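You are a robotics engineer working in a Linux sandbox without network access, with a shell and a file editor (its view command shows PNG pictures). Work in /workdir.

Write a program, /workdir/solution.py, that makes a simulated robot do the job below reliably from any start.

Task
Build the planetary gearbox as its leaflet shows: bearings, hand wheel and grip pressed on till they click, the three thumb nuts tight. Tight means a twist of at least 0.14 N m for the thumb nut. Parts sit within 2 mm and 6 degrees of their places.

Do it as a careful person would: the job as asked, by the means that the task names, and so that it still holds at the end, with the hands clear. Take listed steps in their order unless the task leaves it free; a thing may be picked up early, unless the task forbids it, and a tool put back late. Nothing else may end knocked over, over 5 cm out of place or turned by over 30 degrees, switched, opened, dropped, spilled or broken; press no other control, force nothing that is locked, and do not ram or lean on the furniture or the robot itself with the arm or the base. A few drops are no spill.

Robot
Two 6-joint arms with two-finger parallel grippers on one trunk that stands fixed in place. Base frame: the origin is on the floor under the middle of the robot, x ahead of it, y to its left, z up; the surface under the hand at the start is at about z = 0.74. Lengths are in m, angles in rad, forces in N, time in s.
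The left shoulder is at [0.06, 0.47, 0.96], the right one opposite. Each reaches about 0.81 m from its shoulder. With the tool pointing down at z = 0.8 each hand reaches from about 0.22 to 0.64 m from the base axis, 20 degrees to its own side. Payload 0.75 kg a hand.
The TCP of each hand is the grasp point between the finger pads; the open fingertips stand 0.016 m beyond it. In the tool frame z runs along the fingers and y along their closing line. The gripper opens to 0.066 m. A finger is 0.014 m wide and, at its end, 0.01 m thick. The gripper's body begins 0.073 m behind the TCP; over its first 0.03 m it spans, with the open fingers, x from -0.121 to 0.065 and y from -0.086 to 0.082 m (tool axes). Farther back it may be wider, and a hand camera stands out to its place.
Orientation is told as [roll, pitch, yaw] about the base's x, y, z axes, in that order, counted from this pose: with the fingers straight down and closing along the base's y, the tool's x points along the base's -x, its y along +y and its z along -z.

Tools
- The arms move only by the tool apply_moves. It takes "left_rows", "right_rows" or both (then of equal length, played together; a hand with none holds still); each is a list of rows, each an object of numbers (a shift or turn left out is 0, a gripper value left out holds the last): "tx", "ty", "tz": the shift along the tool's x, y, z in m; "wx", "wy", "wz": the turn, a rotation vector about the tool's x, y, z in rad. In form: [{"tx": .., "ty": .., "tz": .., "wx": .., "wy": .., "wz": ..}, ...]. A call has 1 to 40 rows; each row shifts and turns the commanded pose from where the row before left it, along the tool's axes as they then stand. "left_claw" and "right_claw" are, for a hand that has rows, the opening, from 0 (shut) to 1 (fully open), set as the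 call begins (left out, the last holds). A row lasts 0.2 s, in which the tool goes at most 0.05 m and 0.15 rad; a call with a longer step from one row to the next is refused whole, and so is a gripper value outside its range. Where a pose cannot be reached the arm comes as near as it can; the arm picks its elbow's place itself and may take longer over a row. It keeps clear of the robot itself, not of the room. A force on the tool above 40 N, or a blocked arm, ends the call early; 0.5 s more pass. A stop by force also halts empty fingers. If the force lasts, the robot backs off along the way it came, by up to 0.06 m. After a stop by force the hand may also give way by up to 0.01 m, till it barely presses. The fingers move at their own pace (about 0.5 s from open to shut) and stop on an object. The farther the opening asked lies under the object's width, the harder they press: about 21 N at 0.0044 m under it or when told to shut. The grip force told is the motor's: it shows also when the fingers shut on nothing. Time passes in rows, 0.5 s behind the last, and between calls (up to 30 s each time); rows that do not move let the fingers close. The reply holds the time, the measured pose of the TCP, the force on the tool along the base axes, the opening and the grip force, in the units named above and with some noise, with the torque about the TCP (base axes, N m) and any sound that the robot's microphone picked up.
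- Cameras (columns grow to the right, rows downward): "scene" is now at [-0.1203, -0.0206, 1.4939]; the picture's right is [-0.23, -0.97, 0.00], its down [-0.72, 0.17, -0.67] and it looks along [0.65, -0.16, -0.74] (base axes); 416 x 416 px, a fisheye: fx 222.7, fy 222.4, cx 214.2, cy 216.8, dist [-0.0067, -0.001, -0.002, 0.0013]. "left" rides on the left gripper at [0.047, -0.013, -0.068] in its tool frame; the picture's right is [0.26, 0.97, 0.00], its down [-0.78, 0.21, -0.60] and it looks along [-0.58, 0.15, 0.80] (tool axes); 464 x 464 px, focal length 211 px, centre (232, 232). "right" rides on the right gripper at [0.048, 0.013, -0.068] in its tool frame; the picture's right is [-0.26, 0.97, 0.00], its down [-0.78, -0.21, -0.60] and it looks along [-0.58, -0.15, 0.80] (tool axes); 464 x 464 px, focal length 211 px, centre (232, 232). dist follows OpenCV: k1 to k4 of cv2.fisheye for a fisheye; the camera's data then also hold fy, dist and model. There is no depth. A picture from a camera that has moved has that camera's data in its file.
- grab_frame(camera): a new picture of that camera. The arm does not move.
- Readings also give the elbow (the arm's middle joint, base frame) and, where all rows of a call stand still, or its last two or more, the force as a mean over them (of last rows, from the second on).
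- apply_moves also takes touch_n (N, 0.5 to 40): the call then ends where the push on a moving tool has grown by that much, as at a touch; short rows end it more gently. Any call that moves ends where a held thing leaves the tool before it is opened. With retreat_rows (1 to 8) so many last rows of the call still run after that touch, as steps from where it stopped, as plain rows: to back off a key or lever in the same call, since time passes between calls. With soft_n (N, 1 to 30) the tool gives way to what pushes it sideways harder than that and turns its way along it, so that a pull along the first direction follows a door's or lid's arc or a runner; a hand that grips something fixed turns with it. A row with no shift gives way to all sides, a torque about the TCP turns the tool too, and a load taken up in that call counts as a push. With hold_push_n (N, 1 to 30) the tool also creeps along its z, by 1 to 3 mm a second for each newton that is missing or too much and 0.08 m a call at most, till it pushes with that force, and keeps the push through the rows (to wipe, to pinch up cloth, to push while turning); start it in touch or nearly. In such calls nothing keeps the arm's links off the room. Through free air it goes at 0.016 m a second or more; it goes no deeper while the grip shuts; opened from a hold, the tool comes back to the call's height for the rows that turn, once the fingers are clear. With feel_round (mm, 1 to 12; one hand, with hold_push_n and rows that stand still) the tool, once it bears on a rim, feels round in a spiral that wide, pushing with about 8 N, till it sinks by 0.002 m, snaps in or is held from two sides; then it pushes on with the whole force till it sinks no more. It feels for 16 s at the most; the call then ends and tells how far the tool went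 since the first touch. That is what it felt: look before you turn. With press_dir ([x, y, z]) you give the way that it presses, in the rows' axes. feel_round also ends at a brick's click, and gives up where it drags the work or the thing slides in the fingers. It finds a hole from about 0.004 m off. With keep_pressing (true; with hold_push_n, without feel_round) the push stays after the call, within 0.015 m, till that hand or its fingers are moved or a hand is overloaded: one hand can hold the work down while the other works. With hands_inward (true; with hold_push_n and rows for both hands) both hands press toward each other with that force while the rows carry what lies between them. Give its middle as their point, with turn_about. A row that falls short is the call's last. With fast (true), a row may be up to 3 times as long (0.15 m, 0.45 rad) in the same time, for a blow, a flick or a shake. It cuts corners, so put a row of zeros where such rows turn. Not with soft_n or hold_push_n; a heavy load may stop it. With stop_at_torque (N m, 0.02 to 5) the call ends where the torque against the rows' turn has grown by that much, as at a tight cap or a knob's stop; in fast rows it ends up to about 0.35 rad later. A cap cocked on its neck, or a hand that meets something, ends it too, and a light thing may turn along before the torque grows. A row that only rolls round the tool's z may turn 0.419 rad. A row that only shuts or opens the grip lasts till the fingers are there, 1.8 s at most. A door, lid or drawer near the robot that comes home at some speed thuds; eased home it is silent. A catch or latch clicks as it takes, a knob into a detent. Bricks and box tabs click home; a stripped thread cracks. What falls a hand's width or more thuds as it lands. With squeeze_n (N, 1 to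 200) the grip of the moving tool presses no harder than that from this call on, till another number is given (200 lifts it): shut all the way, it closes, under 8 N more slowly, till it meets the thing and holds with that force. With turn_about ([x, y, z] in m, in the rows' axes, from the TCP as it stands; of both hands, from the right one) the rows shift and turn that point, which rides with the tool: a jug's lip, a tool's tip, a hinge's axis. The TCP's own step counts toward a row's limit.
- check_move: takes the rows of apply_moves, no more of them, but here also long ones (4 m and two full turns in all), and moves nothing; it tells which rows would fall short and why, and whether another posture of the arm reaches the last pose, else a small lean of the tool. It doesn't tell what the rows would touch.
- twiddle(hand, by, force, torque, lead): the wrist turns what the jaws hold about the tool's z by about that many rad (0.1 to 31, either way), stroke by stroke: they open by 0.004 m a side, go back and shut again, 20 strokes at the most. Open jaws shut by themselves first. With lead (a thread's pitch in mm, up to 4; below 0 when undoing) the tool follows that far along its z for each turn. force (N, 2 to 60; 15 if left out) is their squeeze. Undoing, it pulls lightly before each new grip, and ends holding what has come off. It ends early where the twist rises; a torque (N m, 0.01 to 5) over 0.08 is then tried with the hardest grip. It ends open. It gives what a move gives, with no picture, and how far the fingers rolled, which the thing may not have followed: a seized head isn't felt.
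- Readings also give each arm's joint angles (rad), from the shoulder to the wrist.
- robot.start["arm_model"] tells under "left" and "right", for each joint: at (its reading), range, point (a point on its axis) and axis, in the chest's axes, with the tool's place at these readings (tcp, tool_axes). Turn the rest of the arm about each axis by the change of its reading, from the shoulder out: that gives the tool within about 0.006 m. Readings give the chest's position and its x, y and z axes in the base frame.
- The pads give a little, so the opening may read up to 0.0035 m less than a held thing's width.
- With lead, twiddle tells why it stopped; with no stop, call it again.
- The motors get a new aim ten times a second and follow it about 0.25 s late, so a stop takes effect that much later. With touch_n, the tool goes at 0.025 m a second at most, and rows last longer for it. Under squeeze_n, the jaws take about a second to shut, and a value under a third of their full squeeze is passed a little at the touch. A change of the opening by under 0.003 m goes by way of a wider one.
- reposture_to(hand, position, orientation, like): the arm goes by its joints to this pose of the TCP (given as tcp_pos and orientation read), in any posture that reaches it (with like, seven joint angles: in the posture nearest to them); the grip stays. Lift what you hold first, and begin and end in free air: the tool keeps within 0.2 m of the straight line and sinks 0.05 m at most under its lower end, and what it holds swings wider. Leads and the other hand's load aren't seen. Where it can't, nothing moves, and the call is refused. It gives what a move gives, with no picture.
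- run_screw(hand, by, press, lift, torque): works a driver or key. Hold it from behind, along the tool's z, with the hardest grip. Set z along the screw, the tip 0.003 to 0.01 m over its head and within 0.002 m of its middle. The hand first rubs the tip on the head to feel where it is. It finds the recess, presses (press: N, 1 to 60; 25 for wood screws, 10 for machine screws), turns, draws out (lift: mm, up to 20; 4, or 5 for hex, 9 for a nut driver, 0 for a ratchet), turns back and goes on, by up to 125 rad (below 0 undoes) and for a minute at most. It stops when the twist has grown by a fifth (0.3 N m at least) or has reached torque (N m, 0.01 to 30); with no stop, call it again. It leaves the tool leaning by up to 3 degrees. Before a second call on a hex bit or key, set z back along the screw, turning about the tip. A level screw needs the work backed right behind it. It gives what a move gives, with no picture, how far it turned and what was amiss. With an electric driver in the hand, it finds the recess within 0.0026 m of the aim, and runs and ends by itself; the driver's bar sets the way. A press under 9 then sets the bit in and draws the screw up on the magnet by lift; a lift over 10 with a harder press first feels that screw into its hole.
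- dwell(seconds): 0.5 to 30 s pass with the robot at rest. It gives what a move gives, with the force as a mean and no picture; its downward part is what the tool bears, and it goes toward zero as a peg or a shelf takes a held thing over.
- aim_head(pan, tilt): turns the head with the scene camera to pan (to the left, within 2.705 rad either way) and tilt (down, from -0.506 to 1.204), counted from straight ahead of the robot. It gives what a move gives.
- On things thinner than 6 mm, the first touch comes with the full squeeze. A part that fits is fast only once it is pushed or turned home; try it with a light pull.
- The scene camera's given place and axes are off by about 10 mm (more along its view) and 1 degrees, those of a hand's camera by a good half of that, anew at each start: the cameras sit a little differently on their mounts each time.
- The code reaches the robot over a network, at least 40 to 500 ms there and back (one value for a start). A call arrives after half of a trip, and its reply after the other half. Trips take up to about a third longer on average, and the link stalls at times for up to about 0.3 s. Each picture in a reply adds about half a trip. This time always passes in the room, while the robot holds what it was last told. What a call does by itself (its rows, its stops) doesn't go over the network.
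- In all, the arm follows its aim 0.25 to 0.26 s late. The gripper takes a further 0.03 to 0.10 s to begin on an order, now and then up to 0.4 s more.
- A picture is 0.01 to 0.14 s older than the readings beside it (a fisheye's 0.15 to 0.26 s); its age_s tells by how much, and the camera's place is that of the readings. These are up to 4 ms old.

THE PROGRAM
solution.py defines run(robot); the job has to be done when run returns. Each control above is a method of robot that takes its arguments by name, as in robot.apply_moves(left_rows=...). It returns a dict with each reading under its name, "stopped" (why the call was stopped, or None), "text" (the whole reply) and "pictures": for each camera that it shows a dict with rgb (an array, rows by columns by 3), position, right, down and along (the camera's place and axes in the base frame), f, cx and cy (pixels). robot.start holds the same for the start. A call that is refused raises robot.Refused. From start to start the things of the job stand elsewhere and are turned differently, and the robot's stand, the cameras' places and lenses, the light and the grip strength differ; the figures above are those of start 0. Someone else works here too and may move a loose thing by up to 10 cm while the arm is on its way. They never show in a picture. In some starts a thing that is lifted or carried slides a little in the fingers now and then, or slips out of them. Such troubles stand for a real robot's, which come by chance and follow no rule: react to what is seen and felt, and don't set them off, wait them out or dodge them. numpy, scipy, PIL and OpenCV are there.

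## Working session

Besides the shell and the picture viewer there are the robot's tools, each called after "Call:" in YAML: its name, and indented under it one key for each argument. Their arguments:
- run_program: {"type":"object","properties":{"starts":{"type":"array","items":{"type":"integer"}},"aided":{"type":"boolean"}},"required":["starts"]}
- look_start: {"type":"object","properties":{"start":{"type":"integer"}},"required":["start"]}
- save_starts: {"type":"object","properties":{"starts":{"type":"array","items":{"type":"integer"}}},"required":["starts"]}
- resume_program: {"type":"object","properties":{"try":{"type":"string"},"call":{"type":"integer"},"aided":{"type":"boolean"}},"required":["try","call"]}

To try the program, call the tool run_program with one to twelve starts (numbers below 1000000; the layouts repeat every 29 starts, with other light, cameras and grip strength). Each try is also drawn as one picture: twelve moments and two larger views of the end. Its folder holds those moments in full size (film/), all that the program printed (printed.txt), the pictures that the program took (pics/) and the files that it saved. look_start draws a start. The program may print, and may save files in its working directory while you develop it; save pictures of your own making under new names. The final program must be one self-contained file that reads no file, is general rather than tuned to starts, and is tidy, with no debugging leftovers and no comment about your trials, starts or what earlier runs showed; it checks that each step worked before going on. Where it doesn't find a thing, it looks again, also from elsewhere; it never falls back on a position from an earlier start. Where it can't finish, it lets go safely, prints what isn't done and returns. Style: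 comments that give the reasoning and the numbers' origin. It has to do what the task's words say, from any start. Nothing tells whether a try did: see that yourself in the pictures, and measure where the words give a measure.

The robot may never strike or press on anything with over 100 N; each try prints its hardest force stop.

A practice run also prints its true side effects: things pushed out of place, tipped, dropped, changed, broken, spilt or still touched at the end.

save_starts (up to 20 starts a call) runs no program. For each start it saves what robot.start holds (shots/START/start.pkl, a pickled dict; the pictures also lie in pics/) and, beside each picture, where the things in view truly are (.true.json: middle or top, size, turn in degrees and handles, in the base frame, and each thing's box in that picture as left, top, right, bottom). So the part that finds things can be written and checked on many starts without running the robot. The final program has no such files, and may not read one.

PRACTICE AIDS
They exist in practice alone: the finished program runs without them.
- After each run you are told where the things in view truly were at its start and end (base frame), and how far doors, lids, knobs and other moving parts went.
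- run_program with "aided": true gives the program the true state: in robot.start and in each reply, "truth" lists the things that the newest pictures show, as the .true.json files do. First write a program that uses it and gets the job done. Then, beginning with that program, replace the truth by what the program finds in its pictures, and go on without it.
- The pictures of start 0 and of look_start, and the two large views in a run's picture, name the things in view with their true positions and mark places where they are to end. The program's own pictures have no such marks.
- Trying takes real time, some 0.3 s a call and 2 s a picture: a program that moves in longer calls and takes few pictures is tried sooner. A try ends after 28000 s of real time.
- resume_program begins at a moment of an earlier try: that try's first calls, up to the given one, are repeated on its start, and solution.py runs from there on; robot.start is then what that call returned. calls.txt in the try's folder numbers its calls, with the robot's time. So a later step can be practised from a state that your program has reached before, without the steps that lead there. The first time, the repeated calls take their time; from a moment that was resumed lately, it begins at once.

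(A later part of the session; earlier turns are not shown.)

```bash
cd /workdir && sed -n 1,330p src/h_job.py
```

```text
# ---------------------------------------------------------------- the job

TRAVEL = 0.90  # what hangs from the hand at this height clears the gearbox
HOVER = 8 * MM
TIGHT = 0.21  # N m: the 0.14 that the task asks for, and the 0.07 that the wrist's friction adds to the reading
STROKE = 2.85  # the wrist rolls this far either way
FARTHER = np.repeat([1, 30], 3)  # weighs a turn (rad) against a shift (m)
LEAD = 1.25 * MM * STROKE / np.pi  # how far a stroke takes a nut down its M8 thread


class GiveUp(Exception):
    """The job cannot go on."""


class Job:
    def __init__(self, robot):
        self.link, self.bench = Link(robot), Bench()
        self.arms = [Arm(self.link, side) for side in ("left", "right")]
        self.arm = self.arms[1]  # the one at work
        self.held = self.source = None  # its part, with the pose in the tool's frame, and where the tool took it

    # ------------------------------------------------------------ looking round

    def park(self, arm):
        """Out to the arm's own side, clear of the other arm and of the mat."""
        point = np.array([0.32, -0.44 * arm.sense, 1.0])
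        arm.travel(hand_pose(point, heading(point - arm.shoulder), 0.3), 0.95, FULL_OPENING)

    def use(self, arm):
        if arm is not self.arm:
            self.park(self.arm)
        self.arm = arm

    def tour(self, arm, poses):
        """A shot (arm, picture, joint readings, opening) from each pose."""
        self.use(arm)
        arm.travel(poses[0], TRAVEL, FULL_OPENING)
        shots = []
        for X in poses:
            arm.glide([X, X])
            shots.append((arm, arm.snap(), arm.joints, arm.width))
        return shots

    def overview(self, arm, lap):
        """Shots of an arm's half of the table; later laps look from nearer and from other sides."""
        ys = {"left": (0.44, 0.18), "right": (-0.34, -0.08)}[arm.side]
        aims = [(0.35, ys[0]), (0.55, ys[0]), (0.55, ys[1]), (0.35, ys[1])]
        if lap:
            ys = np.linspace(ys[0], 0.05, 4)
            aims = [(x, y) for x, way in ((0.31, 1), (0.46, -1), (0.61, 1)) for y in ys[::way]]
        views = [(np.r_[aim, MAT], 0.24 if lap else 0.28, (0, 0.5, -0.5)[lap % 3]) for aim in aims]
        if self.bench.mat is None:  # with the wall's place unknown, the hand keeps square to it
            return self.tour(arm, [arm.view(point, distance) for point, distance, _ in views])
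        return self.tour(arm, [self.viewpoint(arm, *view) for view in views])

    def search(self, lap):
        self.bench.mirages = []
        for arm in sorted(self.arms, key=lambda arm: arm is not self.arm):
            for _, *shot in self.overview(arm, lap):
                note(arm.picture(*shot), self.bench)

    def take_bearings(self, lap):
        """Measure the cameras' mounts and the joints' errors, and find the base, the mat and the parts."""
        bench, overview, fingers, shots = self.bench, [], [], []
        for arm in self.arms:
            own = self.overview(arm, lap)
            fit = sight_fingers(np.mean([rgb for _, rgb, *_ in own], 0), arm.given_mount, arm.width)
            arm.offsets, arm.sag, arm.mount = np.zeros(6), np.zeros(2), inv(fit.pose) @ arm.given_mount
            overview, fingers = overview + own, fingers + [(arm.given_mount, fit)]
        _, middle = max((spot_base(arm.picture(*shot)) for arm, *shot in overview), key=lambda spot: spot[0])
        for arm in self.arms[::-1]:  # views that differ in every joint: distance, swing, pitch and roll
            views = [arm.view(np.r_[middle, MAT + 0.02], *view) for view in (
                (0.2, 0, 0, -1.1), (0.17, -0.5, 0.3, -0.5), (0.24, 0, 0.5, 0), (0.17, 0, 0, 0),
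                (0.22, 0.5, 0.3, 0.5), (0.18, 0, 0, 1.1), (0.26, 0.3, 0.15, -0.3), (0.2, -0.3, 0.1, 0.6))]
            shots += self.tour(arm, [raised(X, max(0.0, 0.86 - X[2, 3])) for X in views])
        bench.base = measure_arms(self.arms, shots, fingers, shift(*middle, MAT))
        if bench.base is None:
            raise Mishap("the pictures do not agree on where the base is")
        groups = [[shot for shot in overview + shots[::3] if shot[0] is arm] for arm in self.arms]
        bench.lay_out(find_mat(groups, bench.base))
        for arm, *shot in shots[2::4] + overview:
            note(arm.picture(*shot), bench)

    def prepare(self):
        for lap in range(4):
            try:
                self.take_bearings(lap)
                break
            except Mishap as mishap:
                print(mishap)
        else:
            raise GiveUp("the base was not found")
        try:
            self.draw_base()
        except Mishap as mishap:
            print(mishap)
            self.let_go()

    def draw_base(self):
        """A stretched arm is too coarse for the work on the posts, so a base that stands far out is slid nearer, by
        the post that leads the way."""
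        bench, way = self.bench, self.bench.drawing(self.arms)
        if not way.any():
            return
        post = max(carry(bench.base, np.c_[POSTS, np.full(3, 35)] * MM), key=lambda post: post @ way)
        arm, X = self.stance(post, lambda pitch: PAD, (0.035,))
        X = self.approach(arm, X, 0.04, 0.035)
        if arm.lower(X[2, 3]) < 6 * MM:
            arm.grip(0, 3)
            start = arm.tool
            arm.glide([shift(*way * (k + 1) / 10) @ X for k in range(10)])
            bench.base = shift(*(arm.tool - start)[:2, 3]) @ bench.base
        arm.grip(0.035, 3)
        arm.rise(0.05)
        arm.travel(self.viewpoint(arm, bench.base[:3, 3], 0.2), TRAVEL, FULL_OPENING)
        self.observe()

    def viewpoint(self, arm, point, distance, swing=0.0, pitch=0.0):
        """A view of a point that keeps the hand clear, if need be with less swing and more pitch."""
        views = []
        for share, more in ((1, 0), (1, 0.2), (0, 0), (0, 0.2), (1, 0.4), (0, 0.4), (0, 0.6)):
            X = arm.view(point, distance, swing * share, pitch + more)
            while self.bench.room(X, FULL_OPENING) < 12 * MM:
                X = raised(X, 0.01)
            views.append((max(0, self.bench.trespass(X)) + (not arm.reaches(X, 0.2)), X))
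            if views[-1][0] == 0:
                break
        return min(views, key=lambda view: view[0])[1]

    def find(self, seat):
        """A loose part for a seat, as a close picture has just shown it. A doubtful one has to wait till the table
        has been searched for a better."""
        bench, kind, fitter = self.bench, seat.kind, self.fitter(seat)
        for lap, enough in enumerate((1.3, 1.1, 0.95)):
            if lap:
                self.search(lap)
            for _ in range(8):
                parts = [part for part in bench.loose if part.kind is kind]
                if not parts:
                    break
                part = max(parts, key=lambda part: min(part.score, 0.8) - 0.05 * tilt(part.pose)
                           - 0.15 * np.linalg.norm(part.middle - fitter.shoulder) - bench.doubt(part) / 2)
                arm = fitter if needed_pitch(fitter, part.middle) < 0.5 else min(
                    self.arms, key=lambda arm: np.linalg.norm(part.middle - arm.shoulder))
                self.use(arm)
                arm.travel(self.viewpoint(arm, part.middle, 0.17, (0, 0.4, -0.4)[lap]), TRAVEL, FULL_OPENING)
                picture, aim = arm.look(), part.middle
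                note(picture, bench)
                near = [part for part in bench.loose if part.kind is kind and np.linalg.norm(part.middle - aim) < 0.03]
                for part in sorted(near, key=lambda part: np.linalg.norm(part.middle - aim)):
                    fit = locate(picture, part, bench)
                    if fit.share > 0.35 and fit.share + part.score > enough + bench.doubt(part) * (lap < 2):
                        part.pose, part.score = bench.grounded(kind, fit.pose, picture), 1.0
                        bench.remove(part)
                        bench.loose.append(part)
                        return part
                    bench.discard(part)
        raise GiveUp(f"no {kind.name} was found")

    def fitter(self, seat):
        """The arm that has to lean the least at a seat."""
        return min(self.arms, key=lambda arm: needed_pitch(arm, carry(self.bench.place(seat), UP * 0.02)))

    def see_held(self, picture, first=False):
        """Find how the part sits in the fingers. The pads fix it across, but it may slide and pivot on them. After
        the first sight, a poor one changes nothing, and one that agrees with it is averaged in."""
        arm, held, kind = self.arm, self.held, self.held.kind
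        if not -5 * MM < arm.width - span(kind, held.pose) < 4 * MM:
            raise Mishap(f"the fingers' opening does not fit the {kind.name}")
        if kind is SPACER:  # it stands in front of the fingers, and has few edges to spare
            picture = Picture(picture.rgb, picture.camera, 0 * picture.covered)
        pad, guess = arm.tool @ shift(*PAD), arm.tool @ held.pose
        faint = kind.colour in ("black", "white")  # the way it was taken tells its tilt better than a picture does
        for steps, sway in ((0, 0.012) if faint else (4, 0.04), (11, 0.04)):  # caught on a pin, it may pivot by 0.9 rad
            trust = weights_in(pad, guess, 0.015, sway, 0.02 if kind is CARRIER else 0.1, 2 * MM, 0.4 * MM, 2 * MM)
            pivots = [pad @ turn(1, 0.08 * step) @ inv(pad) @ guess for step in range(-steps, steps + 1)]
            slides = picture.search(kind.shape, pivots, lattice(6 * MM, 1 * MM, pad[:3, ::2].T), 3)
            fit = max([picture.fit(kind.shape, guess, trust, (4, 3, 2, 2))]
                      + [picture.fit(kind.shape, X, trust, (3, 2, 2)) for X in slides],
                      key=lambda fit: fit.support * (1 - min(0.2, np.linalg.norm(gap(fit.pose, guess) * FARTHER))))
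            if fit.share > (0.5 - 0.1 * faint if first else 0.7 * held.score):
                break
        if first and fit.share < 0.3:
            raise Mishap(f"the {kind.name} does not show between the fingers")
        if kind.radius < 0.015:  # the plane between the pads tells a small part's distance better than its size does
            across, middle = pad[:3, 1], Part(kind, fit.pose).middle
            fit.pose = slid(fit.pose, picture.camera[:3, 3], middle, across, across @ pad[:3, 3], 0.8)
        change = gap(fit.pose, guess)
        if first or fit.share > 0.7 * held.score:
            agrees = not first and np.linalg.norm(change[:3]) < 0.05 and np.linalg.norm(change[3:]) < 1.5 * MM
            held.pose = inv(arm.tool) @ nudge(guess, change * (0.4 if agrees else 1))
            held.score = max(fit.share, held.score * (not first))
        return fit

    def see_base(self, picture, seat=None):
        """Follow the base, which the part on a seat may hide. The pose is kept as this arm sees it here, with what
        error its calibration has left. The posts mirror their surroundings, which falsifies a single picture's yaw
        by up to a degree, so the yaw changes slowly unless a search shows clearly that the base has been moved."""
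        bench, start = self.bench, level(self.bench.base, MAT)
        others = self.carried() + ([(seat.kind.shape, bench.place(seat))] if seat else [])
        trust = weights(0.002, 0.002, 0.0025 if self.held else 0.008, 3 * MM, 3 * MM, 0.4 * MM)
        fit = picture.fit(bench.gearbox, start, trust, (8, 6, 4, 3, 2, 2), others)
        trust[2, 2] = 1 / 0.03 ** 2
        for reach, spin in ((0, 0.2), (0.015, 0.3), (0.11, 1.05)):  # turned, dragged, or carried off by someone
            if not reach:
                places, around = [level(fit.pose, fit.pose[2, 3])], STILL
            elif fit.share < 0.45:
                places = picture.search(bench.gearbox, [start], lattice(reach, reach / 30, LEVEL), 2, others)
                around = lattice(3 * MM, 1.5 * MM, LEVEL)
            else:
                break
            for X in places:
                spun = [X @ turn(2, angle) for angle in np.arange(-spin, spin, 0.025)]
                X, = picture.search(bench.gearbox, spun, around, 1, others)
                better = picture.fit(bench.gearbox, X, trust, (4, 3, 2, 2), others)
                if better.support > fit.support + 6:
                    fit = better
        if fit.share < 0.35:
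            raise Mishap("the base does not show where it was")
        bench.base = level(fit.pose, fit.pose[2, 3])
        return fit

    def carried(self):
        return [(self.held.kind.shape, self.arm.tool @ self.held.pose)] if self.held else []

    def observe(self, seat=None):
        """Bring the held part and the base up to date, from a new picture."""
        picture = self.arm.look()
        if self.held:
            self.see_held(picture)
        self.see_base(picture, seat)
        return picture

    def see_crank(self, picture, seat):
        """Bring the grip's seat up to date, since the wheel is free to turn."""
        wheel = self.bench.fitted[-1]
        fit = self.sight(picture, wheel)
        if fit.share > 0.45:
            wheel.pose = level(inv(self.bench.base) @ fit.pose, wheel.pose[2, 3])
            seat.pose = shift(*carry(inv(self.bench.base) @ fit.pose, np.r_[CRANK, 10] * MM))

    # ------------------------------------------------------------ taking and setting down

    def plan(self, part, seat):
        """The arm, tool pose and opening to take a part with: straight for its seat if that can be done, else for
        setting it down upright within the reach of the arm that works at the seat."""
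        bench, kind, best = self.bench, part.kind, (np.inf,)
        spots, sequels = bench.spots(kind, self.fitter(seat)), {}
        for cramped in (False, True):
            for pitch in sorted([*PITCHES[1::2], 0.05, 0.15, 0.85], key=abs, reverse=bool(lying(part.pose))):
                if best[0] < 1.5 * cramped + 0.5 * abs(pitch) + 0.3:
                    continue
                for arm in self.arms:
                    for cost, X, opening in bench.grasps(arm, part, pitch, cramped)[:8]:
                        in_hand, cost = gripped(part, X), cost + 1.5 * cramped + 0.1 * (arm is not self.arm)
                        if cost > best[0]:
                            break
                        key = arm, *np.round(np.r_[in_hand[:3, 2] * 10, in_hand[:2, 3] * 50]), kind is WHEEL and cost
                        if key not in sequels:
                            sequels[key] = bench.placing(arm, seat, in_hand)[0]
                            if sequels[key] == np.inf and cost + 1 + righting(kind, in_hand)[0] < best[0]:
                                sequels[key] = 1 + bench.setting(arm, kind, in_hand, spots)[0]
                        best = min(best, (cost + sequels[key], arm, X, opening), key=lambda way: way[0])
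        if best[0] == np.inf:
            bench.discard(part)
            raise Mishap(f"no hand can get at this {kind.name}")
        return best[1:]

    def grasp(self, part, arm, X, opening):
        """Take a part with the tool at X, which follows the part as closer pictures correct its pose."""
        kind, handle, least = part.kind, carry(inv(part.pose) @ X, PAD), X[2, 3] - 2.5 * MM
        self.use(arm)
        self.bench.spurned.append(X)  # until the grasp is seen to hold
        arm.travel(raised(X, 0.046), TRAVEL, opening)
        for attempt in range(4):
            before = part.pose
            self.see_loose(arm.look(), part)
            X = follow_part(part, before, handle) @ X
            X[2, 3] = max(X[2, 3], least)
            if attempt and np.hypot(*(X - arm.tool)[:2, 3]) < 1.5 * MM:
                break
            arm.arrive(raised(X, 0.022), 1 * MM, 2)
        if arm.lower(X[2, 3]) > 4 * MM:
            raise Mishap(f"the fingers did not get down beside the {kind.name}")
        arm.grip(0, 3)
        self.held, self.source = Part(kind, gripped(part, arm.tool)), arm.tool
        if arm.rise(0.04):
            raise Mishap(f"the {kind.name} did not come up")
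        self.see_held(arm.look(), first=True)
        self.held.pose = righted(kind, self.held.pose)
        self.bench.remove(part)
        self.bench.spurned.pop()
        self.bench.pegs += [part.pose[:3, 3]] * (kind is BEARING)

    def see_loose(self, picture, part):
        kind, sway = part.kind, 0.01 if upright(part.pose) else 0.05
        others = self.bench.things(part.middle, 0.06, part)
        trust = weights(sway, sway, 0.05, 4 * MM, 4 * MM, 1.5 * MM + kind.perch / 2)
        fit = max((picture.fit(kind.shape, X, trust, (4, 3, 2, 2), others, part.pose)
                   for X in picture.search(kind.shape, [part.pose], lattice(10 * MM, 0.7 * MM, LEVEL), 3, others)),
                  key=lambda fit: fit.support)
        if fit.share < 0.35:
            raise Mishap(f"the {kind.name} is no longer where it was")
        part.pose = self.bench.grounded(kind, fit.pose, picture)
        return fit

    def let_go(self):
        """Open the fingers well clear of the part, and lift them off it."""
        self.arm.grip(self.arm.width + SLACK + 1.5 * MM, 3)
        self.held = None
        self.arm.rise(0.04)

    def set_down(self, seat):
        """Put the held part on a bare spot of the mat, or back where it came from if there is none."""
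        arm, held = self.arm, self.held
        cost, X = self.bench.setting(arm, held.kind, held.pose, self.bench.spots(held.kind, self.fitter(seat)))
        X = X if cost < np.inf else self.source
        arm.travel(raised(X, 0.03), TRAVEL)
        self.see_held(arm.look())
        ground = MAT + 0.5 * MM if cost < np.inf else lowest(held.kind, X @ held.pose)
        arm.lower(arm.tool[2, 3] - lowest(held.kind, arm.tool @ held.pose) + ground)
        self.bench.loose.append(Part(held.kind, arm.tool @ held.pose, 1.0, 1.0))
        self.let_go()

    def fetch(self, seat):
        """Get a part into a hand that can take it to its seat; returns the tool's pose there."""
        for _ in range(5):
            if not self.held:
```

```bash
cd /workdir && sed -n 330,660p src/h_job.py
```

```text
            if not self.held:
                part = self.find(seat)
                self.grasp(part, *self.plan(part, seat))
            cost, X = self.bench.placing(self.arm, seat, self.held.pose)
            if cost < np.inf:
                return X
            self.set_down(seat)
        raise Mishap(f"the {seat.kind.name} could not be brought into a hold that suits its seat")

    # ------------------------------------------------------------ fitting

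    def aligned(self, seat, X, twist=0.0):
        """The tool pose near X at which the held part is in its seat. A tilt under 2 degrees is within both the
        picture's error and the play on a post, and is left alone; a larger one is taken out as far as the arm can."""
        have, want = X @ self.held.pose, self.bench.place(seat)
        slant = np.cross(have[:3, 2], UP)
        spin = wrap(heading(want[:, 0]) - heading(have[:, 0]), seat.kind.period) if seat.kind.period else twist
        for share in (1, 0.6, 0.3, 0):
            upright_by = share * slant * (np.linalg.norm(slant) > 0.035)
            X = nudge(have, np.r_[upright_by + UP * spin, want[:3, 3] - have[:3, 3]]) @ inv(self.held.pose)
            if self.arm.reaches(raised(X, seat.entry), 0.35):
                break
        if lean(X) > seat.steepest + 0.1 or tilt(X @ self.held.pose) > 0.13:
            raise Mishap(f"the {seat.kind.name} has turned in the fingers")
        return X

    def offset(self, seat):
        """Where the held part is, counted from its seat."""
        return (self.arm.tool @ self.held.pose - self.bench.place(seat))[:3, 3]

    def line_up(self, seat, X):
        """Hover over the seat until the picture shows the part above it. The way down drifts outward by some
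        0.6 mm, so the hand starts a little inward. Each try may leave a little more shift (mm) and turn (rad)."""
        inward = np.r_[polar(0.4 * MM, heading(self.arm.shoulder - X[:3, 3])), 0]
        for aside, askew in ((0.8, 0.04), (1, 0.04), (1.3, 0.05), (2, 0.07), (3, 0.15)):
            self.arm.arrive(shift(*inward) @ raised(X, seat.entry + HOVER))
            self.observe()
            X = self.aligned(seat, X)
            near = np.hypot(*(self.offset(seat) - inward)[:2]) < aside * MM
            if near and np.linalg.norm(gap(X, self.arm.tool)[:3]) < askew:
                return X
        raise Mishap(f"the {seat.kind.name} could not be lined up")

    def descend(self, seat, height, stride=6 * MM):
        """Command the held part down to that height over its seat."""
        self.arm.sink(self.arm.tool[2, 3] - self.offset(seat)[2] + height, stride)

    def bear(self, seat, height, friction):
        """Command the held part 6 mm past a height. True if it follows, False if the hand comes to bear on something
        before the part is low enough to be let go. A stretched arm trails by up to 5 mm and is sent on again."""
        for _ in range(3):
            self.descend(seat, height - 6 * MM, 3 * MM)
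            left = self.offset(seat)[2]
            if self.arm.push > friction + 3.5 and left > seat.release + 1.5 * MM:
                break
            if left < height - 3.5 * MM:
                return True
        return False

    def passes(self, seat, height, pin, friction, late):
        """Take the held part through a gate at that height. If it is caught there, turn it to and fro till the teeth
        or the square's corners mesh; the ring would only drag the planets along, so it is lifted and tried again.
        Feeling for a pin can pry a part round in the fingers, so that is left to late tries with a well bent arm."""
        arm = self.arm
        if not self.bear(seat, height, friction):
            if pin and late and arm.joints[2] > 0.9:
                arm.press(8, (0.0,) * 3, feel_round=3)
                arm.restart()
            elif pin or seat.kind is RING:
                return False
            else:
                n = max(3, int(seat.pitch / 0.17))
                arm.press(4, np.repeat([0, 1, -1, -1, 1, 0], n) * 0.58 * seat.pitch / n, self.bench.place(seat)[:3, 3])
        self.observe()
        offset, slant = self.offset(seat), tilt(arm.tool @ self.held.pose)
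        return offset[2] < height - 3.5 * MM and np.hypot(*offset[:2]) < 6 * MM and slant < 0.25

    def mount(self, seat, X):
        """Bring the held part onto its pin and let it go there. Each new try meets the teeth in another phase."""
        arm = self.arm
        arm.travel(raised(X, seat.entry + HOVER + 0.024), max(TRAVEL, X[2, 3] + seat.entry + 0.02))
        for attempt, twist in enumerate((0, 0.4, -0.6, 0.4, -0.6)):
            picture = self.observe()
            if seat.kind is GRIP:
                self.see_crank(picture, seat)
            X = self.line_up(seat, self.aligned(seat, X, twist * seat.pitch))
            friction = arm.push
            if seat.kind is NUT:
                return self.start_nut(seat, friction)
            if all(self.passes(seat, *gate, friction, attempt > 1) for gate in seat.gates):
                self.descend(seat, seat.release)
                if seat.kind in (WHEEL, GRIP):
                    arm.press(18)
                return self.let_go()
            arm.rise(seat.entry + 0.02 - self.offset(seat)[2])
            arm.sync()
        raise Mishap(f"the {seat.kind.name} would not go on")

    def start_nut(self, seat, friction):
        """Set the held nut on its post's tip, and turn it onto the thread about the post's axis."""
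        self.bear(seat, seat.entry, friction)
        rows = 15 if lean(self.arm.tool) < 0.05 else 6  # a leaning hand swings wide
        self.arm.press(4, (0.0,) * 2 + (0.13,) * rows, self.bench.place(seat)[:3, 3])
        self.arm.restart()
        self.let_go()

    def sight(self, picture, seat):
        """Fit a part that sits on a seat's pin. The height at which it belongs is given the benefit of a doubt."""
        bench, kind, X = self.bench, seat.kind, self.bench.place(seat)
        others = [(bench.gearbox, bench.base)] * (seat not in bench.fitted) + self.carried()
        steps = 0 if kind is not WHEEL else 8 if seat in bench.fitted else 36  # its square looks alike every 18 steps
        poses = [X @ turn(2, step * np.pi / 36) for step in range(-steps, steps + 1)]
        heights = np.outer(np.arange(-2 * MM, seat.entry + 4 * MM, 0.5 * MM), UP)
        play = 1 * MM if kind in (RING, GRIP) else 0.5 * MM
        trust = weights(0.03, 0.03, 0.05, play, play, 3 * MM)
        starts = picture.search(kind.shape, poses, heights, 4, others)
        starts += picture.search(kind.shape, poses, STILL, 1, others)
        return max((picture.fit(kind.shape, Y, trust, (3, 2, 2), others) for Y in starts),
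                   key=lambda fit: fit.support + 0.25 * abs(fit.support) * ((fit.pose - X)[2, 3] < 3 * MM))

    def inspect(self, seat, least=0.35):
        """The part that sits on a seat's pin, seen at 30 degrees from the vertical so that its height shows, and if
        need be from other sides; None if none shows."""
        point = carry(self.bench.place(seat), UP * seat.kind.height)
        self.use(self.arm if needed_pitch(self.arm, point) < 0.55 else self.fitter(seat))
        fits = []
        for swing in (0, 0.7, -0.7):
            self.arm.travel(self.viewpoint(self.arm, point, 0.14, swing, 0.35), TRAVEL - 0.03, FULL_OPENING)
            fit = self.sight(self.observe(seat), seat)
            if np.hypot(*(fit.pose - self.bench.place(seat))[:2, 3]) < 3 * MM:
                fits.append((fit.share, inv(self.bench.base) @ fit.pose))
                if fit.share > 0.55:
                    break
        share, pose = max(fits, key=lambda fit: fit[0], default=(0, None))
        return Part(seat.kind, self.bench.base @ pose, share) if share > least else None

    def stance(self, point, pad, openings, part=None):
        """The arm and tool pose that bring a pad point to a point on the gearbox, clear of all else, and of a part
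        that waits on its pin, at these openings."""
        bench, loose = self.bench, self.bench.loose
        bench.loose = loose + ([Part(part.kind, part.pose)] if part else [])
        stiffness = 3 if part and part.kind is NUT else 0
        ways = [(sum(bench.cost(arm, raised(X, 6 * MM), opening) for opening in openings) + 0.3 * (arm is not self.arm)
                 + 0.02 * np.linalg.norm(gap(X, arm.tool)[:3]) + stiffness * pitch, arm, X)
                for arm in self.arms for least in [needed_pitch(arm, point)]
                for pitch in np.arange(0, min(0.5, least + 0.22), 0.05) for yaw in YAWS[::2]
                for X in [hand_pose(point, yaw, pitch) @ shift(*-pad(pitch))]]
        bench.loose = loose
        cost, arm, X = min(ways, key=lambda way: way[0])
        if cost == np.inf:
            raise Mishap("no hand can get at the gearbox")
        return arm, X

    def track(self, X, seat):
        """A tool pose on the gearbox, shifted along with the base as a new picture shows it."""
        pad, before = carry(X, AXIS_PAD), self.bench.base
        self.observe(seat)
        return shift(*(carry(self.bench.base @ inv(before), pad) - pad)) @ X

    def approach(self, arm, X, height, opening, seat=None):
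        """Hover that high over a tool pose on the gearbox; returns the pose as the base then shows."""
        self.use(arm)
        arm.travel(raised(X, height + 0.022 + max(0.0, MAT + 0.075 - X[2, 3])), MAT + 0.115, opening)
        X = self.track(X, seat)
        arm.arrive(raised(X, height), 0.8 * MM, 3, 0.02)
        return X

    def tamp(self, seat, part, force):
        """Press a part home with the fingertips, which straddle its pin. Returns how high over its seat it then is,
        as they feel it."""
        kind = part.kind
        top = carry(part.pose, UP * kind.height)
        if kind is RING:  # on the side that stands highest
            top = max(carry(part.pose, np.c_[polar(0.063, YAWS), np.full(36, kind.height)]), key=lambda point: point[2])
        wide = kind.straddle + 15 * MM * (kind.straddle > 0)  # the hand comes in up to 7 mm to one side
        arm, X = self.stance(top, lambda pitch: np.array([4 + 8 * pitch, 0, 16]) * MM, (kind.straddle, wide), part)
        X = self.approach(arm, X, 8 * MM, wide, seat)
        arm.grip(kind.straddle, 2)
        arm.sink(X[2, 3] + 2 * MM)
        arm.press(force, (0.0,) * 10)
        felt = (arm.tool - X)[2, 3] + top[2] - kind.height - self.bench.place(seat)[2, 3]
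        if felt > 2 * MM:  # a finger may have caught on a post or on the shaft
            self.bench.spurned.append(X)
        arm.grip(wide, 1)
        arm.rise(0.05)
        arm.sync()
        return felt

    def twist(self, angle):
        """Shut the fingers hard on a nut and turn on from that roll by small steps, until the twist is well over
        what is asked or the pads slip. Returns the twist that was kept up."""
        arm, twists = self.arm, [0.0] * 3
        arm.grip(0, 3, squeeze_n=200)
        while len(twists) < 17 and min(twists[-2:]) < TIGHT + 0.07 and arm.width > NUT.width - 4 * MM:
            twists.append(arm.roll(angle + 0.04 * (len(twists) - 2)))
        return max(np.median(twists[k:k + 3]) for k in range(len(twists) - 2))

    def tighten(self, seat, part):
        """Run a started nut down with strokes of the wrist, under a squeeze so light that the pads slip harmlessly
        once it has seated. True if it then takes the twist. The fingertips keep midway between the carrier and the
        nut's top, 7 mm from each, and open to midway between the nut and the shaft."""
        place, wide, tight = self.bench.place(seat), NUT.width + 7 * MM, False
        enough = TIGHT + 0.05  # the readings scatter by that much, so a narrow pass has to be repeated
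        above = np.clip((part.pose - place)[2, 3] - 0.8 * MM, 0, seat.entry)
        arm, X = self.stance(carry(place, UP * 10 * MM), lambda pitch: UP * (13 + 5 * pitch) * MM, (wide,), part)
        X = self.approach(arm, X, 19 * MM, wide, seat)
        arm.lower(X[2, 3] + 0.75 * above)
        start = np.clip(arm.sense * arm.goal[5], -2, 1.5) - 0.3  # about where the fingers close level
        for stroke in range(int(above / LEAD) + 5):
            left = max(0.0, above - stroke * LEAD)
            if left < 0.4 * LEAD and stroke and arm.poise(X, start):
                twist = self.twist(start)
                tight, enough = twist > enough, TIGHT if twist > TIGHT else enough
                arm.grip(wide, 2)
            if tight or not arm.poise(raised(X, 0.75 * left), -STROKE):
                break
            arm.grip(0, 3, squeeze_n=8)
            arm.roll(STROKE)
            held = arm.width > NUT.width - 4 * MM
            arm.grip(wide, 2, squeeze_n=200)
            if not held:
                break
            X = self.track(X, seat)
        arm.grip(NUT.width + SLACK, 1)
        arm.rise(0.05)
        arm.sync()
        return tight

    def finish(self, seat, clicks):
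        """See to it that a part on its pin is home: low enough, clicked if it should, tight if it is a nut. Where
        the pictures leave a doubt, the height is felt. False if it is not on, or has had to be taken off again."""
        kind, felt = seat.kind, np.inf
        for force in (10, 16, 22, None):
            part, place = self.inspect(seat), self.bench.place(seat)
            if kind is NUT:
                if part is None or self.tighten(seat, part):
                    return part is not None
                continue
            seen = part is not None and (part.pose - place)[2, 3] < 3 * MM and tilt(part.pose) < 0.06
            clicked = self.link.clicks > clicks
            if not (seen or clicked) and felt < (2 * MM if kind is BEARING and part is None else -4 * MM):
                return False
            if part is not None and kind is WHEEL:
                seat.pose = level(inv(self.bench.base) @ part.pose, seat.pose[2, 3])
            if (seen or abs(felt) < 2 * MM) and (clicked or not seat.click or not force and felt < 1 * MM):
                return True
            if part is not None and not seen and (not force or kind is RING and felt < np.inf):
                self.grasp(part, *self.plan(part, seat))
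                return False
            if force:
                felt = self.tamp(seat, part or Part(kind, place), force if seat.click else force / 2)
        raise Mishap(f"the {kind.name} does not go home")

    def recover(self, seat):
        """Get the hand free and empty. True if it still had its part and has set it down."""
        arm = self.arm
        arm.restart()
        for _ in range(2):
            if self.held and arm.width > 0.5 * min(self.held.kind.width, self.held.kind.height):
                try:
                    arm.rise(0.05)
                    arm.sync()
                    self.set_down(seat)
                    return True
                except Mishap as mishap:
                    print(mishap)
        self.let_go()
        arm.sync()
        return False

    def build(self, seat):
        """Fit one part. One that has got away from the fingers may have fallen onto its pin."""
        clicks, placed, astray, troubled = self.link.clicks, False, False, False
        if seat.kind is GRIP:
            seat.pose = shift(*carry(self.bench.fitted[-1].pose, np.r_[CRANK, 10] * MM))
        for _ in range(14):
            try:
                if troubled and self.recover(seat):
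                    astray = False
                troubled = False
                if not placed and not (astray and self.inspect(seat, 0.55)):
                    astray = False
                    X = self.fetch(seat)
                    astray = True
                    self.mount(seat, X)
                placed = True
                if self.finish(seat, clicks):
                    return self.bench.add(seat)
                placed = astray = False
            except Mishap as mishap:
                print(mishap)
                troubled = True
        raise GiveUp(f"the {seat.kind.name} could not be fitted")

    def leave(self, seat):
        """Put down what is still held, and take the hand clear."""
        for _ in range(3):
            try:
                if self.held:
                    self.recover(seat)
                return self.park(self.arm)
            except Mishap as mishap:
                print(mishap)


def follow_part(part, before, handle):
    """The level motion of a part's handle since it was thought to be at that pose."""
    a, b = (carry(X, handle) for X in (before, part.pose))
    axis = 0 if part.kind is CARRIER else 2
    turned = wrap(heading(part.pose[:, axis]) - heading(before[:, axis])) if axis == 0 or lying(before) else 0
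    return shift(*b) @ turn(2, turned) @ shift(*-a)


def run(robot):
    job, seats = Job(robot), leaflet()
    seat = seats[0]
    try:
        job.prepare()
        for seat in seats:
            job.build(seat)
    except GiveUp as trouble:
        print(f"Stopped: {trouble}. Not fitted:", ", ".join(left.kind.name for left in seats[len(job.bench.fitted):]))
    finally:
        job.leave(seat)
```

```bash
cd /workdir && cat src/f_plan.py
```

```text
# ---------------------------------------------------------------- what lies where, and how the hands get at it

PAD = np.array([3.0, 0, 10]) * MM  # the middle of the patch with which the fingertips hold a thing
AXIS_PAD = np.array([0.0, 0, 10]) * MM  # a nut is held on the wrist's axis instead
SLACK = 14 * MM  # how much wider than a part the fingers open
MAT_SIZE = np.array([0.32, 0.70])
YAWS = np.arange(36) * np.pi / 18
PITCHES = np.arange(-11, 18) * 0.05  # farther either way, the gripper's body would come down on the table
BODY = np.array([(x, y, -73) for x in np.linspace(-121, 65, 13) for y in np.linspace(-86, 82, 12)]) * MM
FINGER = np.array([(x, y, 16 - back) for back in (0, 5, 11, 18, 26, 36, 48, 62)  # as seen, and at least 14 by 10
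                   for x in np.linspace(min(-7, -0.7 - 0.361 * back), 9.3 + 0.167 * back, 4)
                   for y in np.linspace(0, max(10, 0.52 * back), 3)]) * MM


def finger_points(opening, tips=False):
    points = (FINGER[:12] if tips else FINGER) + [0, opening / 2, 0]
    return np.vstack([points, points * [1, -1, 1]])


def lowest(kind, X):
    """The height of a part's lowest point."""
    x, y, low, high, radius, _ = np.array(kind.shape.solids).T
    return min((carry(X, np.c_[x, y, z])[:, 2] - radius * np.sin(tilt(X))).min() for z in (low, high))


def upright(X):
    return tilt(X) < 0.09


def lying(X):
    return 1 < tilt(X) < 2.4


def level(X, height):
    return shift(*X[:2, 3], height) @ turn(2, heading(X[:, 0]))


def lean(X):
    """How far a tool is from pointing straight down."""
    return np.pi - tilt(X)


def needed_pitch(arm, point):
    """The least pitch with which an arm can work at a point."""
    yaw = heading(point - arm.shoulder)
    return next((pitch for pitch in PITCHES[11:] if arm.works(hand_pose(point, yaw, pitch))), np.inf)


def off_trunk(X):
    """How far the gripper's body, as two balls, is from the robot's own beam, which ends at x = 0.16 and z = 0.82."""
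    x, _, z = carry(X, np.array([[0, 0, -0.07], [-0.114, 0, -0.1]])).T
    return (np.hypot(np.maximum(x - 0.16, 0), np.maximum(z - 0.82, 0)) - [0.085, 0.035]).min()


def span(kind, in_hand):
    """How wide a part is between the fingers."""
    if kind is CARRIER and np.hypot(*carry(inv(in_hand), PAD)[:2]) > 0.031:  # by an eye
        return 21 * MM
    slant = min(1.0, abs(in_hand[1, 2]))
    return kind.width * np.sqrt(1 - slant ** 2) + min(kind.height, 0.025) * slant


def cells(points):
    return tuple(np.clip(np.round((points[..., :2] - GROUND[0, 0]) / CELL), 0, np.array(GROUND.shape[:2]) - 1)
                 .astype(int).T)


class Bench:
    """The mat, the gearbox as far as it is built, and the loose parts."""

    def __init__(self):
        self.mat = self.region = self.base = None
        self.gearbox, self.fitted, self.loose = base_shape(), [], []
        self.mirages = []  # what looked like a part from afar, and did not from nearby
        self.clutter = np.ones(GROUND.shape[:2], bool)  # where the ground is not known to be bare: pegs, above all
        self.pegs = []  # where bearings were taken from
        self.spurned = []  # tool poses that have failed

    def lay_out(self, mat):
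        """Parts may lie on the mat or beside it: between the table's edges, the wall and the leaflet."""
        x, y, _ = carry(inv(mat), np.dstack([GROUND, np.zeros(GROUND.shape[:2])])).transpose(2, 0, 1)
        self.mat, self.region = mat, (x > -0.2) & (x < 0.245) & (y > -0.58) & (y < 0.5)

    def add(self, seat):
        """Bearings and the carrier have no play on the base, so their edges help to follow it."""
        self.fitted.append(seat)
        self.gearbox.join(seat.kind.shape, seat.pose, edges=seat.kind in (BEARING, CARRIER))

    def place(self, seat):
        return self.base @ seat.pose

    def inside(self, points):
        """How far within the mat's outline points are."""
        return (MAT_SIZE / 2 - np.abs(carry(inv(self.mat), points)[..., :2])).min(-1)

    def floor(self, points, margin=0.0):
        return np.where(self.inside(points) > -margin, MAT, TABLE)

    def settle(self, kind, X):
        """The pose lowered onto the ground: a level part on what is under its middle, another under its low side."""
        point = X[:3, 3] + kind.radius * X[2, 2] * np.r_[X[:2, 2], 0] / max(np.sin(tilt(X)), 0.1)
        return raised(X, self.floor(point) + kind.perch * upright(X) - lowest(kind, X))

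    def grounded(self, kind, X, picture):
        """A fitted pose, with its distance from the camera put right: a blurred outline that is a third of a pixel
        off makes a small part seem 2 mm farther, while the arm knows the ground's height to about 1.5 mm."""
        middle = carry(X, UP * min(kind.height, 0.016) / 2)
        lift = (self.settle(kind, X) - X)[2, 3]
        height = middle[2] + lift - kind.perch * (upright(X) and lift > kind.perch / 2)  # it may be off its peg
        astride = self.outward(kind, middle) is not None and not upright(X)
        return slid(X, picture.camera[:3, 3], middle, UP, height, 0.6 * (kind.radius < 0.015) * (not astride))

    def remove(self, part):
        """Strike a part off the loose ones, and whatever was thought to lie in its place."""
        self.loose = [other for other in self.loose if not part.overlaps(other)]

    def discard(self, part):
        self.loose = [other for other in self.loose if other is not part]
        self.mirages.append(part)

    def doubt(self, part):
        """How much each grasp that has failed at its place, up to three, takes off a part's score."""
        return 0.1 * min(3, sum(np.hypot(*(X[:2, 3] - part.middle[:2])) < 0.02 for X in self.spurned))

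    def outward(self, kind, point):
        """The way off the mat, if a part there may be astride its edge."""
        local = carry(inv(self.mat), np.r_[point[:2], 0])[:2]
        over = np.abs(local) - MAT_SIZE / 2
        if -8 * MM < over.max() < kind.radius + 6 * MM:
            return heading(self.mat[:2, over.argmax()] * np.sign(local[over.argmax()]))
        return None

    def attitudes(self, kind, point, coarse=False):
        """The poses in which a part may rest about a point: level, leaning off the mat's edge, or fallen over."""
        leans, outward = [(0.0, 0.0)], self.outward(kind, point)
        if outward is not None:  # the mat is 8 mm thick, and the part rests on it with at least its radius
            steepest = 0.9 if kind is NUT else min(0.9, 0.009 / kind.radius)
            leans += [(steepest * share, outward) for share in ((0.8,) if coarse else (0.3, 0.5, 0.7, 0.85, 1))]
        for fall in kind.falls:
            leans += [(fall, yaw) for yaw in (YAWS[:1] if fall == HEAD else YAWS[::4 if coarse else 1])]
        spins = {CARRIER: YAWS[:24] / 2, WHEEL: YAWS[:1 if coarse else 36]}.get(kind, [0])
        centre = UP * min(kind.height, 0.016) / 2
        return [self.settle(kind, shift(*point[:2]) @ turn(2, yaw) @ turn(1, slope) @ turn(2, spin) @ shift(*-centre))
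                for slope, yaw in leans for spin in spins]

    def things(self, point, reach, but=None):
        """The shapes and poses of what surely stands within reach of a point."""
        sure = [part for part in self.loose if part is not but and part.score > 0.7]
        return [(shape, X) for shape, X, size in [(self.gearbox, self.base, 0.075)]
                + [(part.kind.shape, part.pose, max(part.kind.radius, part.kind.height)) for part in sure]
                if np.hypot(*(X[:2, 3] - point[:2])) < reach + size]

    def room(self, X, opening, but=None):
        """The hand's clearance. The body is far from the TCP, where errors are larger, and keeps 4 mm more."""
        fingers, body = carry(X, finger_points(opening)), carry(X, BODY)
        room = min(0.02, (body[:, 2] - self.floor(body)).min() - 4 * MM)
        for points, reach, spare in ((fingers, 0.07, 0), (body[body[:, 2] < MAT + 0.12], 0.18, 4 * MM)):
            for shape, Y in self.things(X[:3, 3], reach, but) if len(points) else ():
                room = min(room, shape.distance(carry(inv(Y), points)).min() - spare)
        return room

    def trespass(self, X):
        """How far the gripper's body reaches toward what borders on the table. Counted from the mat's middle, a wall
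        stands 0.6 m to the left, and the leaflet leans back from about 0.23 m behind; 0.03 m are kept from both."""
        x, y, z = carry(inv(self.mat) @ X, BODY).T
        return np.maximum(np.where(np.abs(y) < 0.36, x - 0.2 - 0.33 * z, -1), 3 * (y - 0.57)).max()

    def cost(self, arm, X, opening, but=None):
        """How awkward a pose is, in rad of pitch; infinite if it will not do. Under 0.8 rad at the elbow, friction
        makes the hand hunt by millimetres."""
        if not arm.works(X):
            return np.inf
        room, q = self.room(X, opening, but), arm.inverse(X)
        if room < -1.5 * MM:  # the points on the fingers overstate them by more than that
            return np.inf
        failed = sum(np.linalg.norm(gap(X, Y) / ([0.4] * 3 + [0.02] * 3)) < 1 for Y in self.spurned)
        return (0.5 * lean(X) + 60 * max(0, 6 * MM - room) + 0.05 * abs(q[5]) + 0.1 * abs(q[3]) + 0.5 * failed
                + 0.45 * max(0, 1 - q[2]) + 2 * max(0, 0.8 - q[2]) + 3 * max(0, q[1] - 1.14)
                + 20 * max(0, self.trespass(X)) + 100 * max(0, 0.025 - off_trunk(arm.forward(q - arm.error(q)))))

    def grasps(self, arm, part, pitch, cramped):
        """The (cost, tool pose, opening) of each way to take a part at that pitch, the best first. The pads go to
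        the handle, or as near as keeps the fingertips off the ground and above the part's foot. Where it is cramped,
        the fingers open less, and may take the part askew or off their middle."""
        found, kind = [], part.kind
        pad = AXIS_PAD if kind is NUT else PAD
        for point, yaw, askew in handles(part):
            for aside in (0, -4 * MM, 4 * MM)[:3 if cramped else 1]:
                X = hand_pose(point, yaw, pitch) @ shift(*-pad) @ shift(x=aside)
                if askew > (0.6 if cramped else 0.2) or not arm.reaches(X):
                    continue
                opening = min(FULL_OPENING, span(kind, inv(X) @ part.pose) + SLACK / (1 + cramped))
                tips = carry(X, finger_points(opening, tips=True))
                ground = np.maximum(self.floor(tips, 2 * MM * (not cramped)), part.pose[2, 3] * upright(part.pose))
                X = raised(X, max(0.0, (ground + 1.5 * MM - tips[:, 2]).max()))
                depth = point[2] - carry(X, finger_points(0, tips=True))[:, 2].min() - 2 * MM * lying(part.pose)
                if depth > -1 * MM:
                    found.append((self.cost(arm, X, opening, part) + 100 * max(0, 2.5 * MM - depth) + 2 * askew
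                                  + 50 * abs(aside) + self.clutter[cells(tips)].mean() * (kind is not SUN), X, opening))
        return sorted((grasp for grasp in found if grasp[0] < np.inf), key=lambda grasp: grasp[0])

    def placing(self, arm, seat, in_hand):
        """The cost and the tool pose of the best way to bring a part that is held so to its seat."""
        kind = seat.kind
        poses = [self.place(seat) @ turn(2, spin) @ inv(in_hand)
                 for spin in (np.arange(0, 6.28, kind.period) if kind.period else YAWS)]
        if lean(poses[0]) > seat.steepest:
            return np.inf, None
        return min(((self.cost(arm, raised(X, seat.release), kind.width + SLACK) + 2 * lean(X) * (kind is NUT), X)
                    for X in poses), key=lambda placing: placing[0])

    def spots(self, kind, arm):
        """Bare places on the mat, each with the pitch that an arm needs there; the handiest first."""
        free = cv2.distanceTransform((~self.clutter).view(np.uint8), cv2.DIST_L2, 3)[::10, ::10].ravel() * CELL
        points = np.c_[GROUND[::10, ::10].reshape(-1, 2), np.full(len(free), MAT)]
        free = np.minimum(free, self.inside(points))
        for shape, X in self.things(self.mat[:3, 3], 1):
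            free = np.minimum(free, shape.distance(carry(inv(X), points + UP * 5 * MM)) - 8 * MM)
        for peg in self.pegs:
            free = np.minimum(free, np.linalg.norm(points - peg, axis=1) - 0.012)
        free -= kind.radius
        far = np.linalg.norm((points - arm.shoulder)[:, :2], axis=1)
        cost = 10 * np.maximum(0, far - 0.57) + 10 * np.maximum(0, 0.03 - free) + 0.5 * np.abs(far - 0.5)
        return [(cost[k], points[k]) for k in np.argsort(cost) if free[k] > 8 * MM]

    def raising(self, arm, kind, X):
        """The cost of taking a lying part up again with the hand leaning far enough over its top to stand it up."""
        if not lying(X):
            return 0.0
        poses = (hand_pose(X[:3, 3] + 0.01 * UP, heading(X[:, 2]) + flip, PITCHES[-1])
                 for flip in ((0, np.pi) if kind in (SPACER, BEARING) else (np.pi,)))
        return min(1.5, *(self.cost(arm, Y, kind.width + SLACK) for Y in poses))

    def drawing(self, arms):
        """The shift over free ground, by 4 cm at most, that brings the farthest post within easy reach (0.55 m)."""
        def cost(way):
            middles = self.base[:3, 3] + np.outer((0.5, 1), way) + UP * 5 * MM
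            rim = (middles[:, None] + np.c_[polar(0.075, YAWS), 0 * YAWS]).reshape(-1, 3)
            room = min((part.kind.shape.distance(carry(inv(part.pose), rim)).min() for part in self.loose
                        if part.score > 0.55), default=1)
            posts = carry(self.base, np.c_[POSTS * MM, np.zeros(3)]) + way
            far = np.min([np.linalg.norm((posts - arm.shoulder)[:, :2], axis=1) for arm in arms], 0).max()
            blocked = way.any() and (room < 8 * MM or self.inside(middles).min() < 0.065)
            return max(far, 0.55) + 0.1 * np.linalg.norm(way) + 0.015 * way.any() + blocked

        return min((way for way in lattice(0.04, 0.005, LEVEL) if np.linalg.norm(way) < 0.0405), key=cost)

    def setting(self, arm, kind, in_hand, spots):
        """The cost and the tool pose of the best way to set a held part down on one of the spots."""
        cost, pitch = righting(kind, in_hand)
        best, tried = (np.inf, None), 0
        for spot_cost, spot in spots:
            if tried > 8 or cost + spot_cost > best[0]:
                break
            poses = []
            for yaw in YAWS[::3]:
                X = hand_pose(spot, yaw, pitch)
                X = shift(*(spot - carry(X @ in_hand, UP * min(kind.height, 0.016) / 2))[:2]) @ X
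                tips = carry(X, finger_points(0, tips=True))[:, 2].min()
                poses.append(raised(X, MAT - min(lowest(kind, X @ in_hand), tips)))
            costs = [self.cost(arm, X, span(kind, in_hand) + SLACK) + cost + spot_cost for X in poses]
            costs = [c + (c < best[0] and self.raising(arm, kind, X @ in_hand)) for c, X in zip(costs, poses)]
            tried += min(costs) < np.inf
            if min(costs) < best[0]:
                best = min(costs), poses[np.argmin(costs)]
        return best


def righting(kind, in_hand):
    """The hand's pitch at which a held part is best set down, and what is still amiss with it then. It rights
    itself from 0.3 rad; one that cannot be brought so far in one go is laid on its side."""
    tilts = np.array([tilt(hand_pose(UP, 0, pitch) @ in_hand) for pitch in PITCHES])
    if kind in (SPACER, BEARING):  # either end will do
        tilts = np.minimum(tilts, np.pi - tilts)
    costs = np.where(tilts < 0.35, 3 * tilts, 2 + 3 * np.abs(tilts - SIDE)) + 0.5 * np.abs(PITCHES)
    return costs.min(), PITCHES[costs.argmin()]


def handles(part):
    """The points at which the fingers may take a part, each with the hand's yaw and how far that is askew."""
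    kind, X = part.kind, part.pose
    if kind is RING:  # by the rim, teeth and all
        frames = [X @ turn(2, yaw) @ shift(y=side * 0.0612) for yaw in YAWS[::2] for side in (-1, 1)]
        return [(carry(frame, UP * kind.level), heading(frame[:, 0]), 0) for frame in frames]
    if kind is CARRIER:  # by an arm, between hub and eye, or at need by the eye
        frames = [(X @ turn(2, k * kind.period) @ shift(x=out), flip, extra)
                  for k in range(3) for out, extra in ((0.022, 0), (0.0375, 0.21)) for flip in (0, np.pi)]
        return [(carry(frame, UP * kind.level), heading(frame[:, 0]) + flip + askew, max(abs(askew), extra))
                for frame, flip, extra in frames for askew in (0, -0.18, 0.18, -0.4, 0.4)]
    slants = np.abs(np.sin(tilt(X)) * np.sin(YAWS))  # across the axis, or else by the ends
    return [(carry(X, UP * kind.level), heading(X[:, 2]) + yaw, min(slant, np.sqrt(1 - slant ** 2)))
            for yaw, slant in zip(YAWS, slants)]


def gripped(part, X):
    """A part's pose in a tool at X once the pads have drawn it into their middle and set it square."""
    in_hand, kind = inv(X) @ part.pose, part.kind
    handle = min((carry(inv(X), point) for point, *_ in handles(part)), key=lambda point: np.linalg.norm(point - PAD))
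    axis = in_hand[:3, 2]
    by_arm = kind is CARRIER and span(kind, in_hand) == kind.width
    lines = [axis, handle - carry(in_hand, UP * kind.level)] if by_arm else [axis]
    square = [line * ([1, 0, 1] if abs(axis[1]) < 0.7 else [0, 1, 0]) for line in lines]
    spin = Rotation.align_vectors(square, lines, [1, 1000][:len(lines)])[0].as_rotvec()
    return righted(kind, nudge(shift(*handle * [1, 0, 1]), np.r_[spin, 0, 0, 0]) @ shift(*-handle) @ in_hand)


def righted(kind, in_hand):
    """A spacer or a bearing is the same either way up: count it from the end that points along the fingers."""
    if kind in (SPACER, BEARING) and in_hand[2, 2] > 0:
        return in_hand @ shift(z=kind.height) @ turn(0, np.pi)
    return in_hand
```

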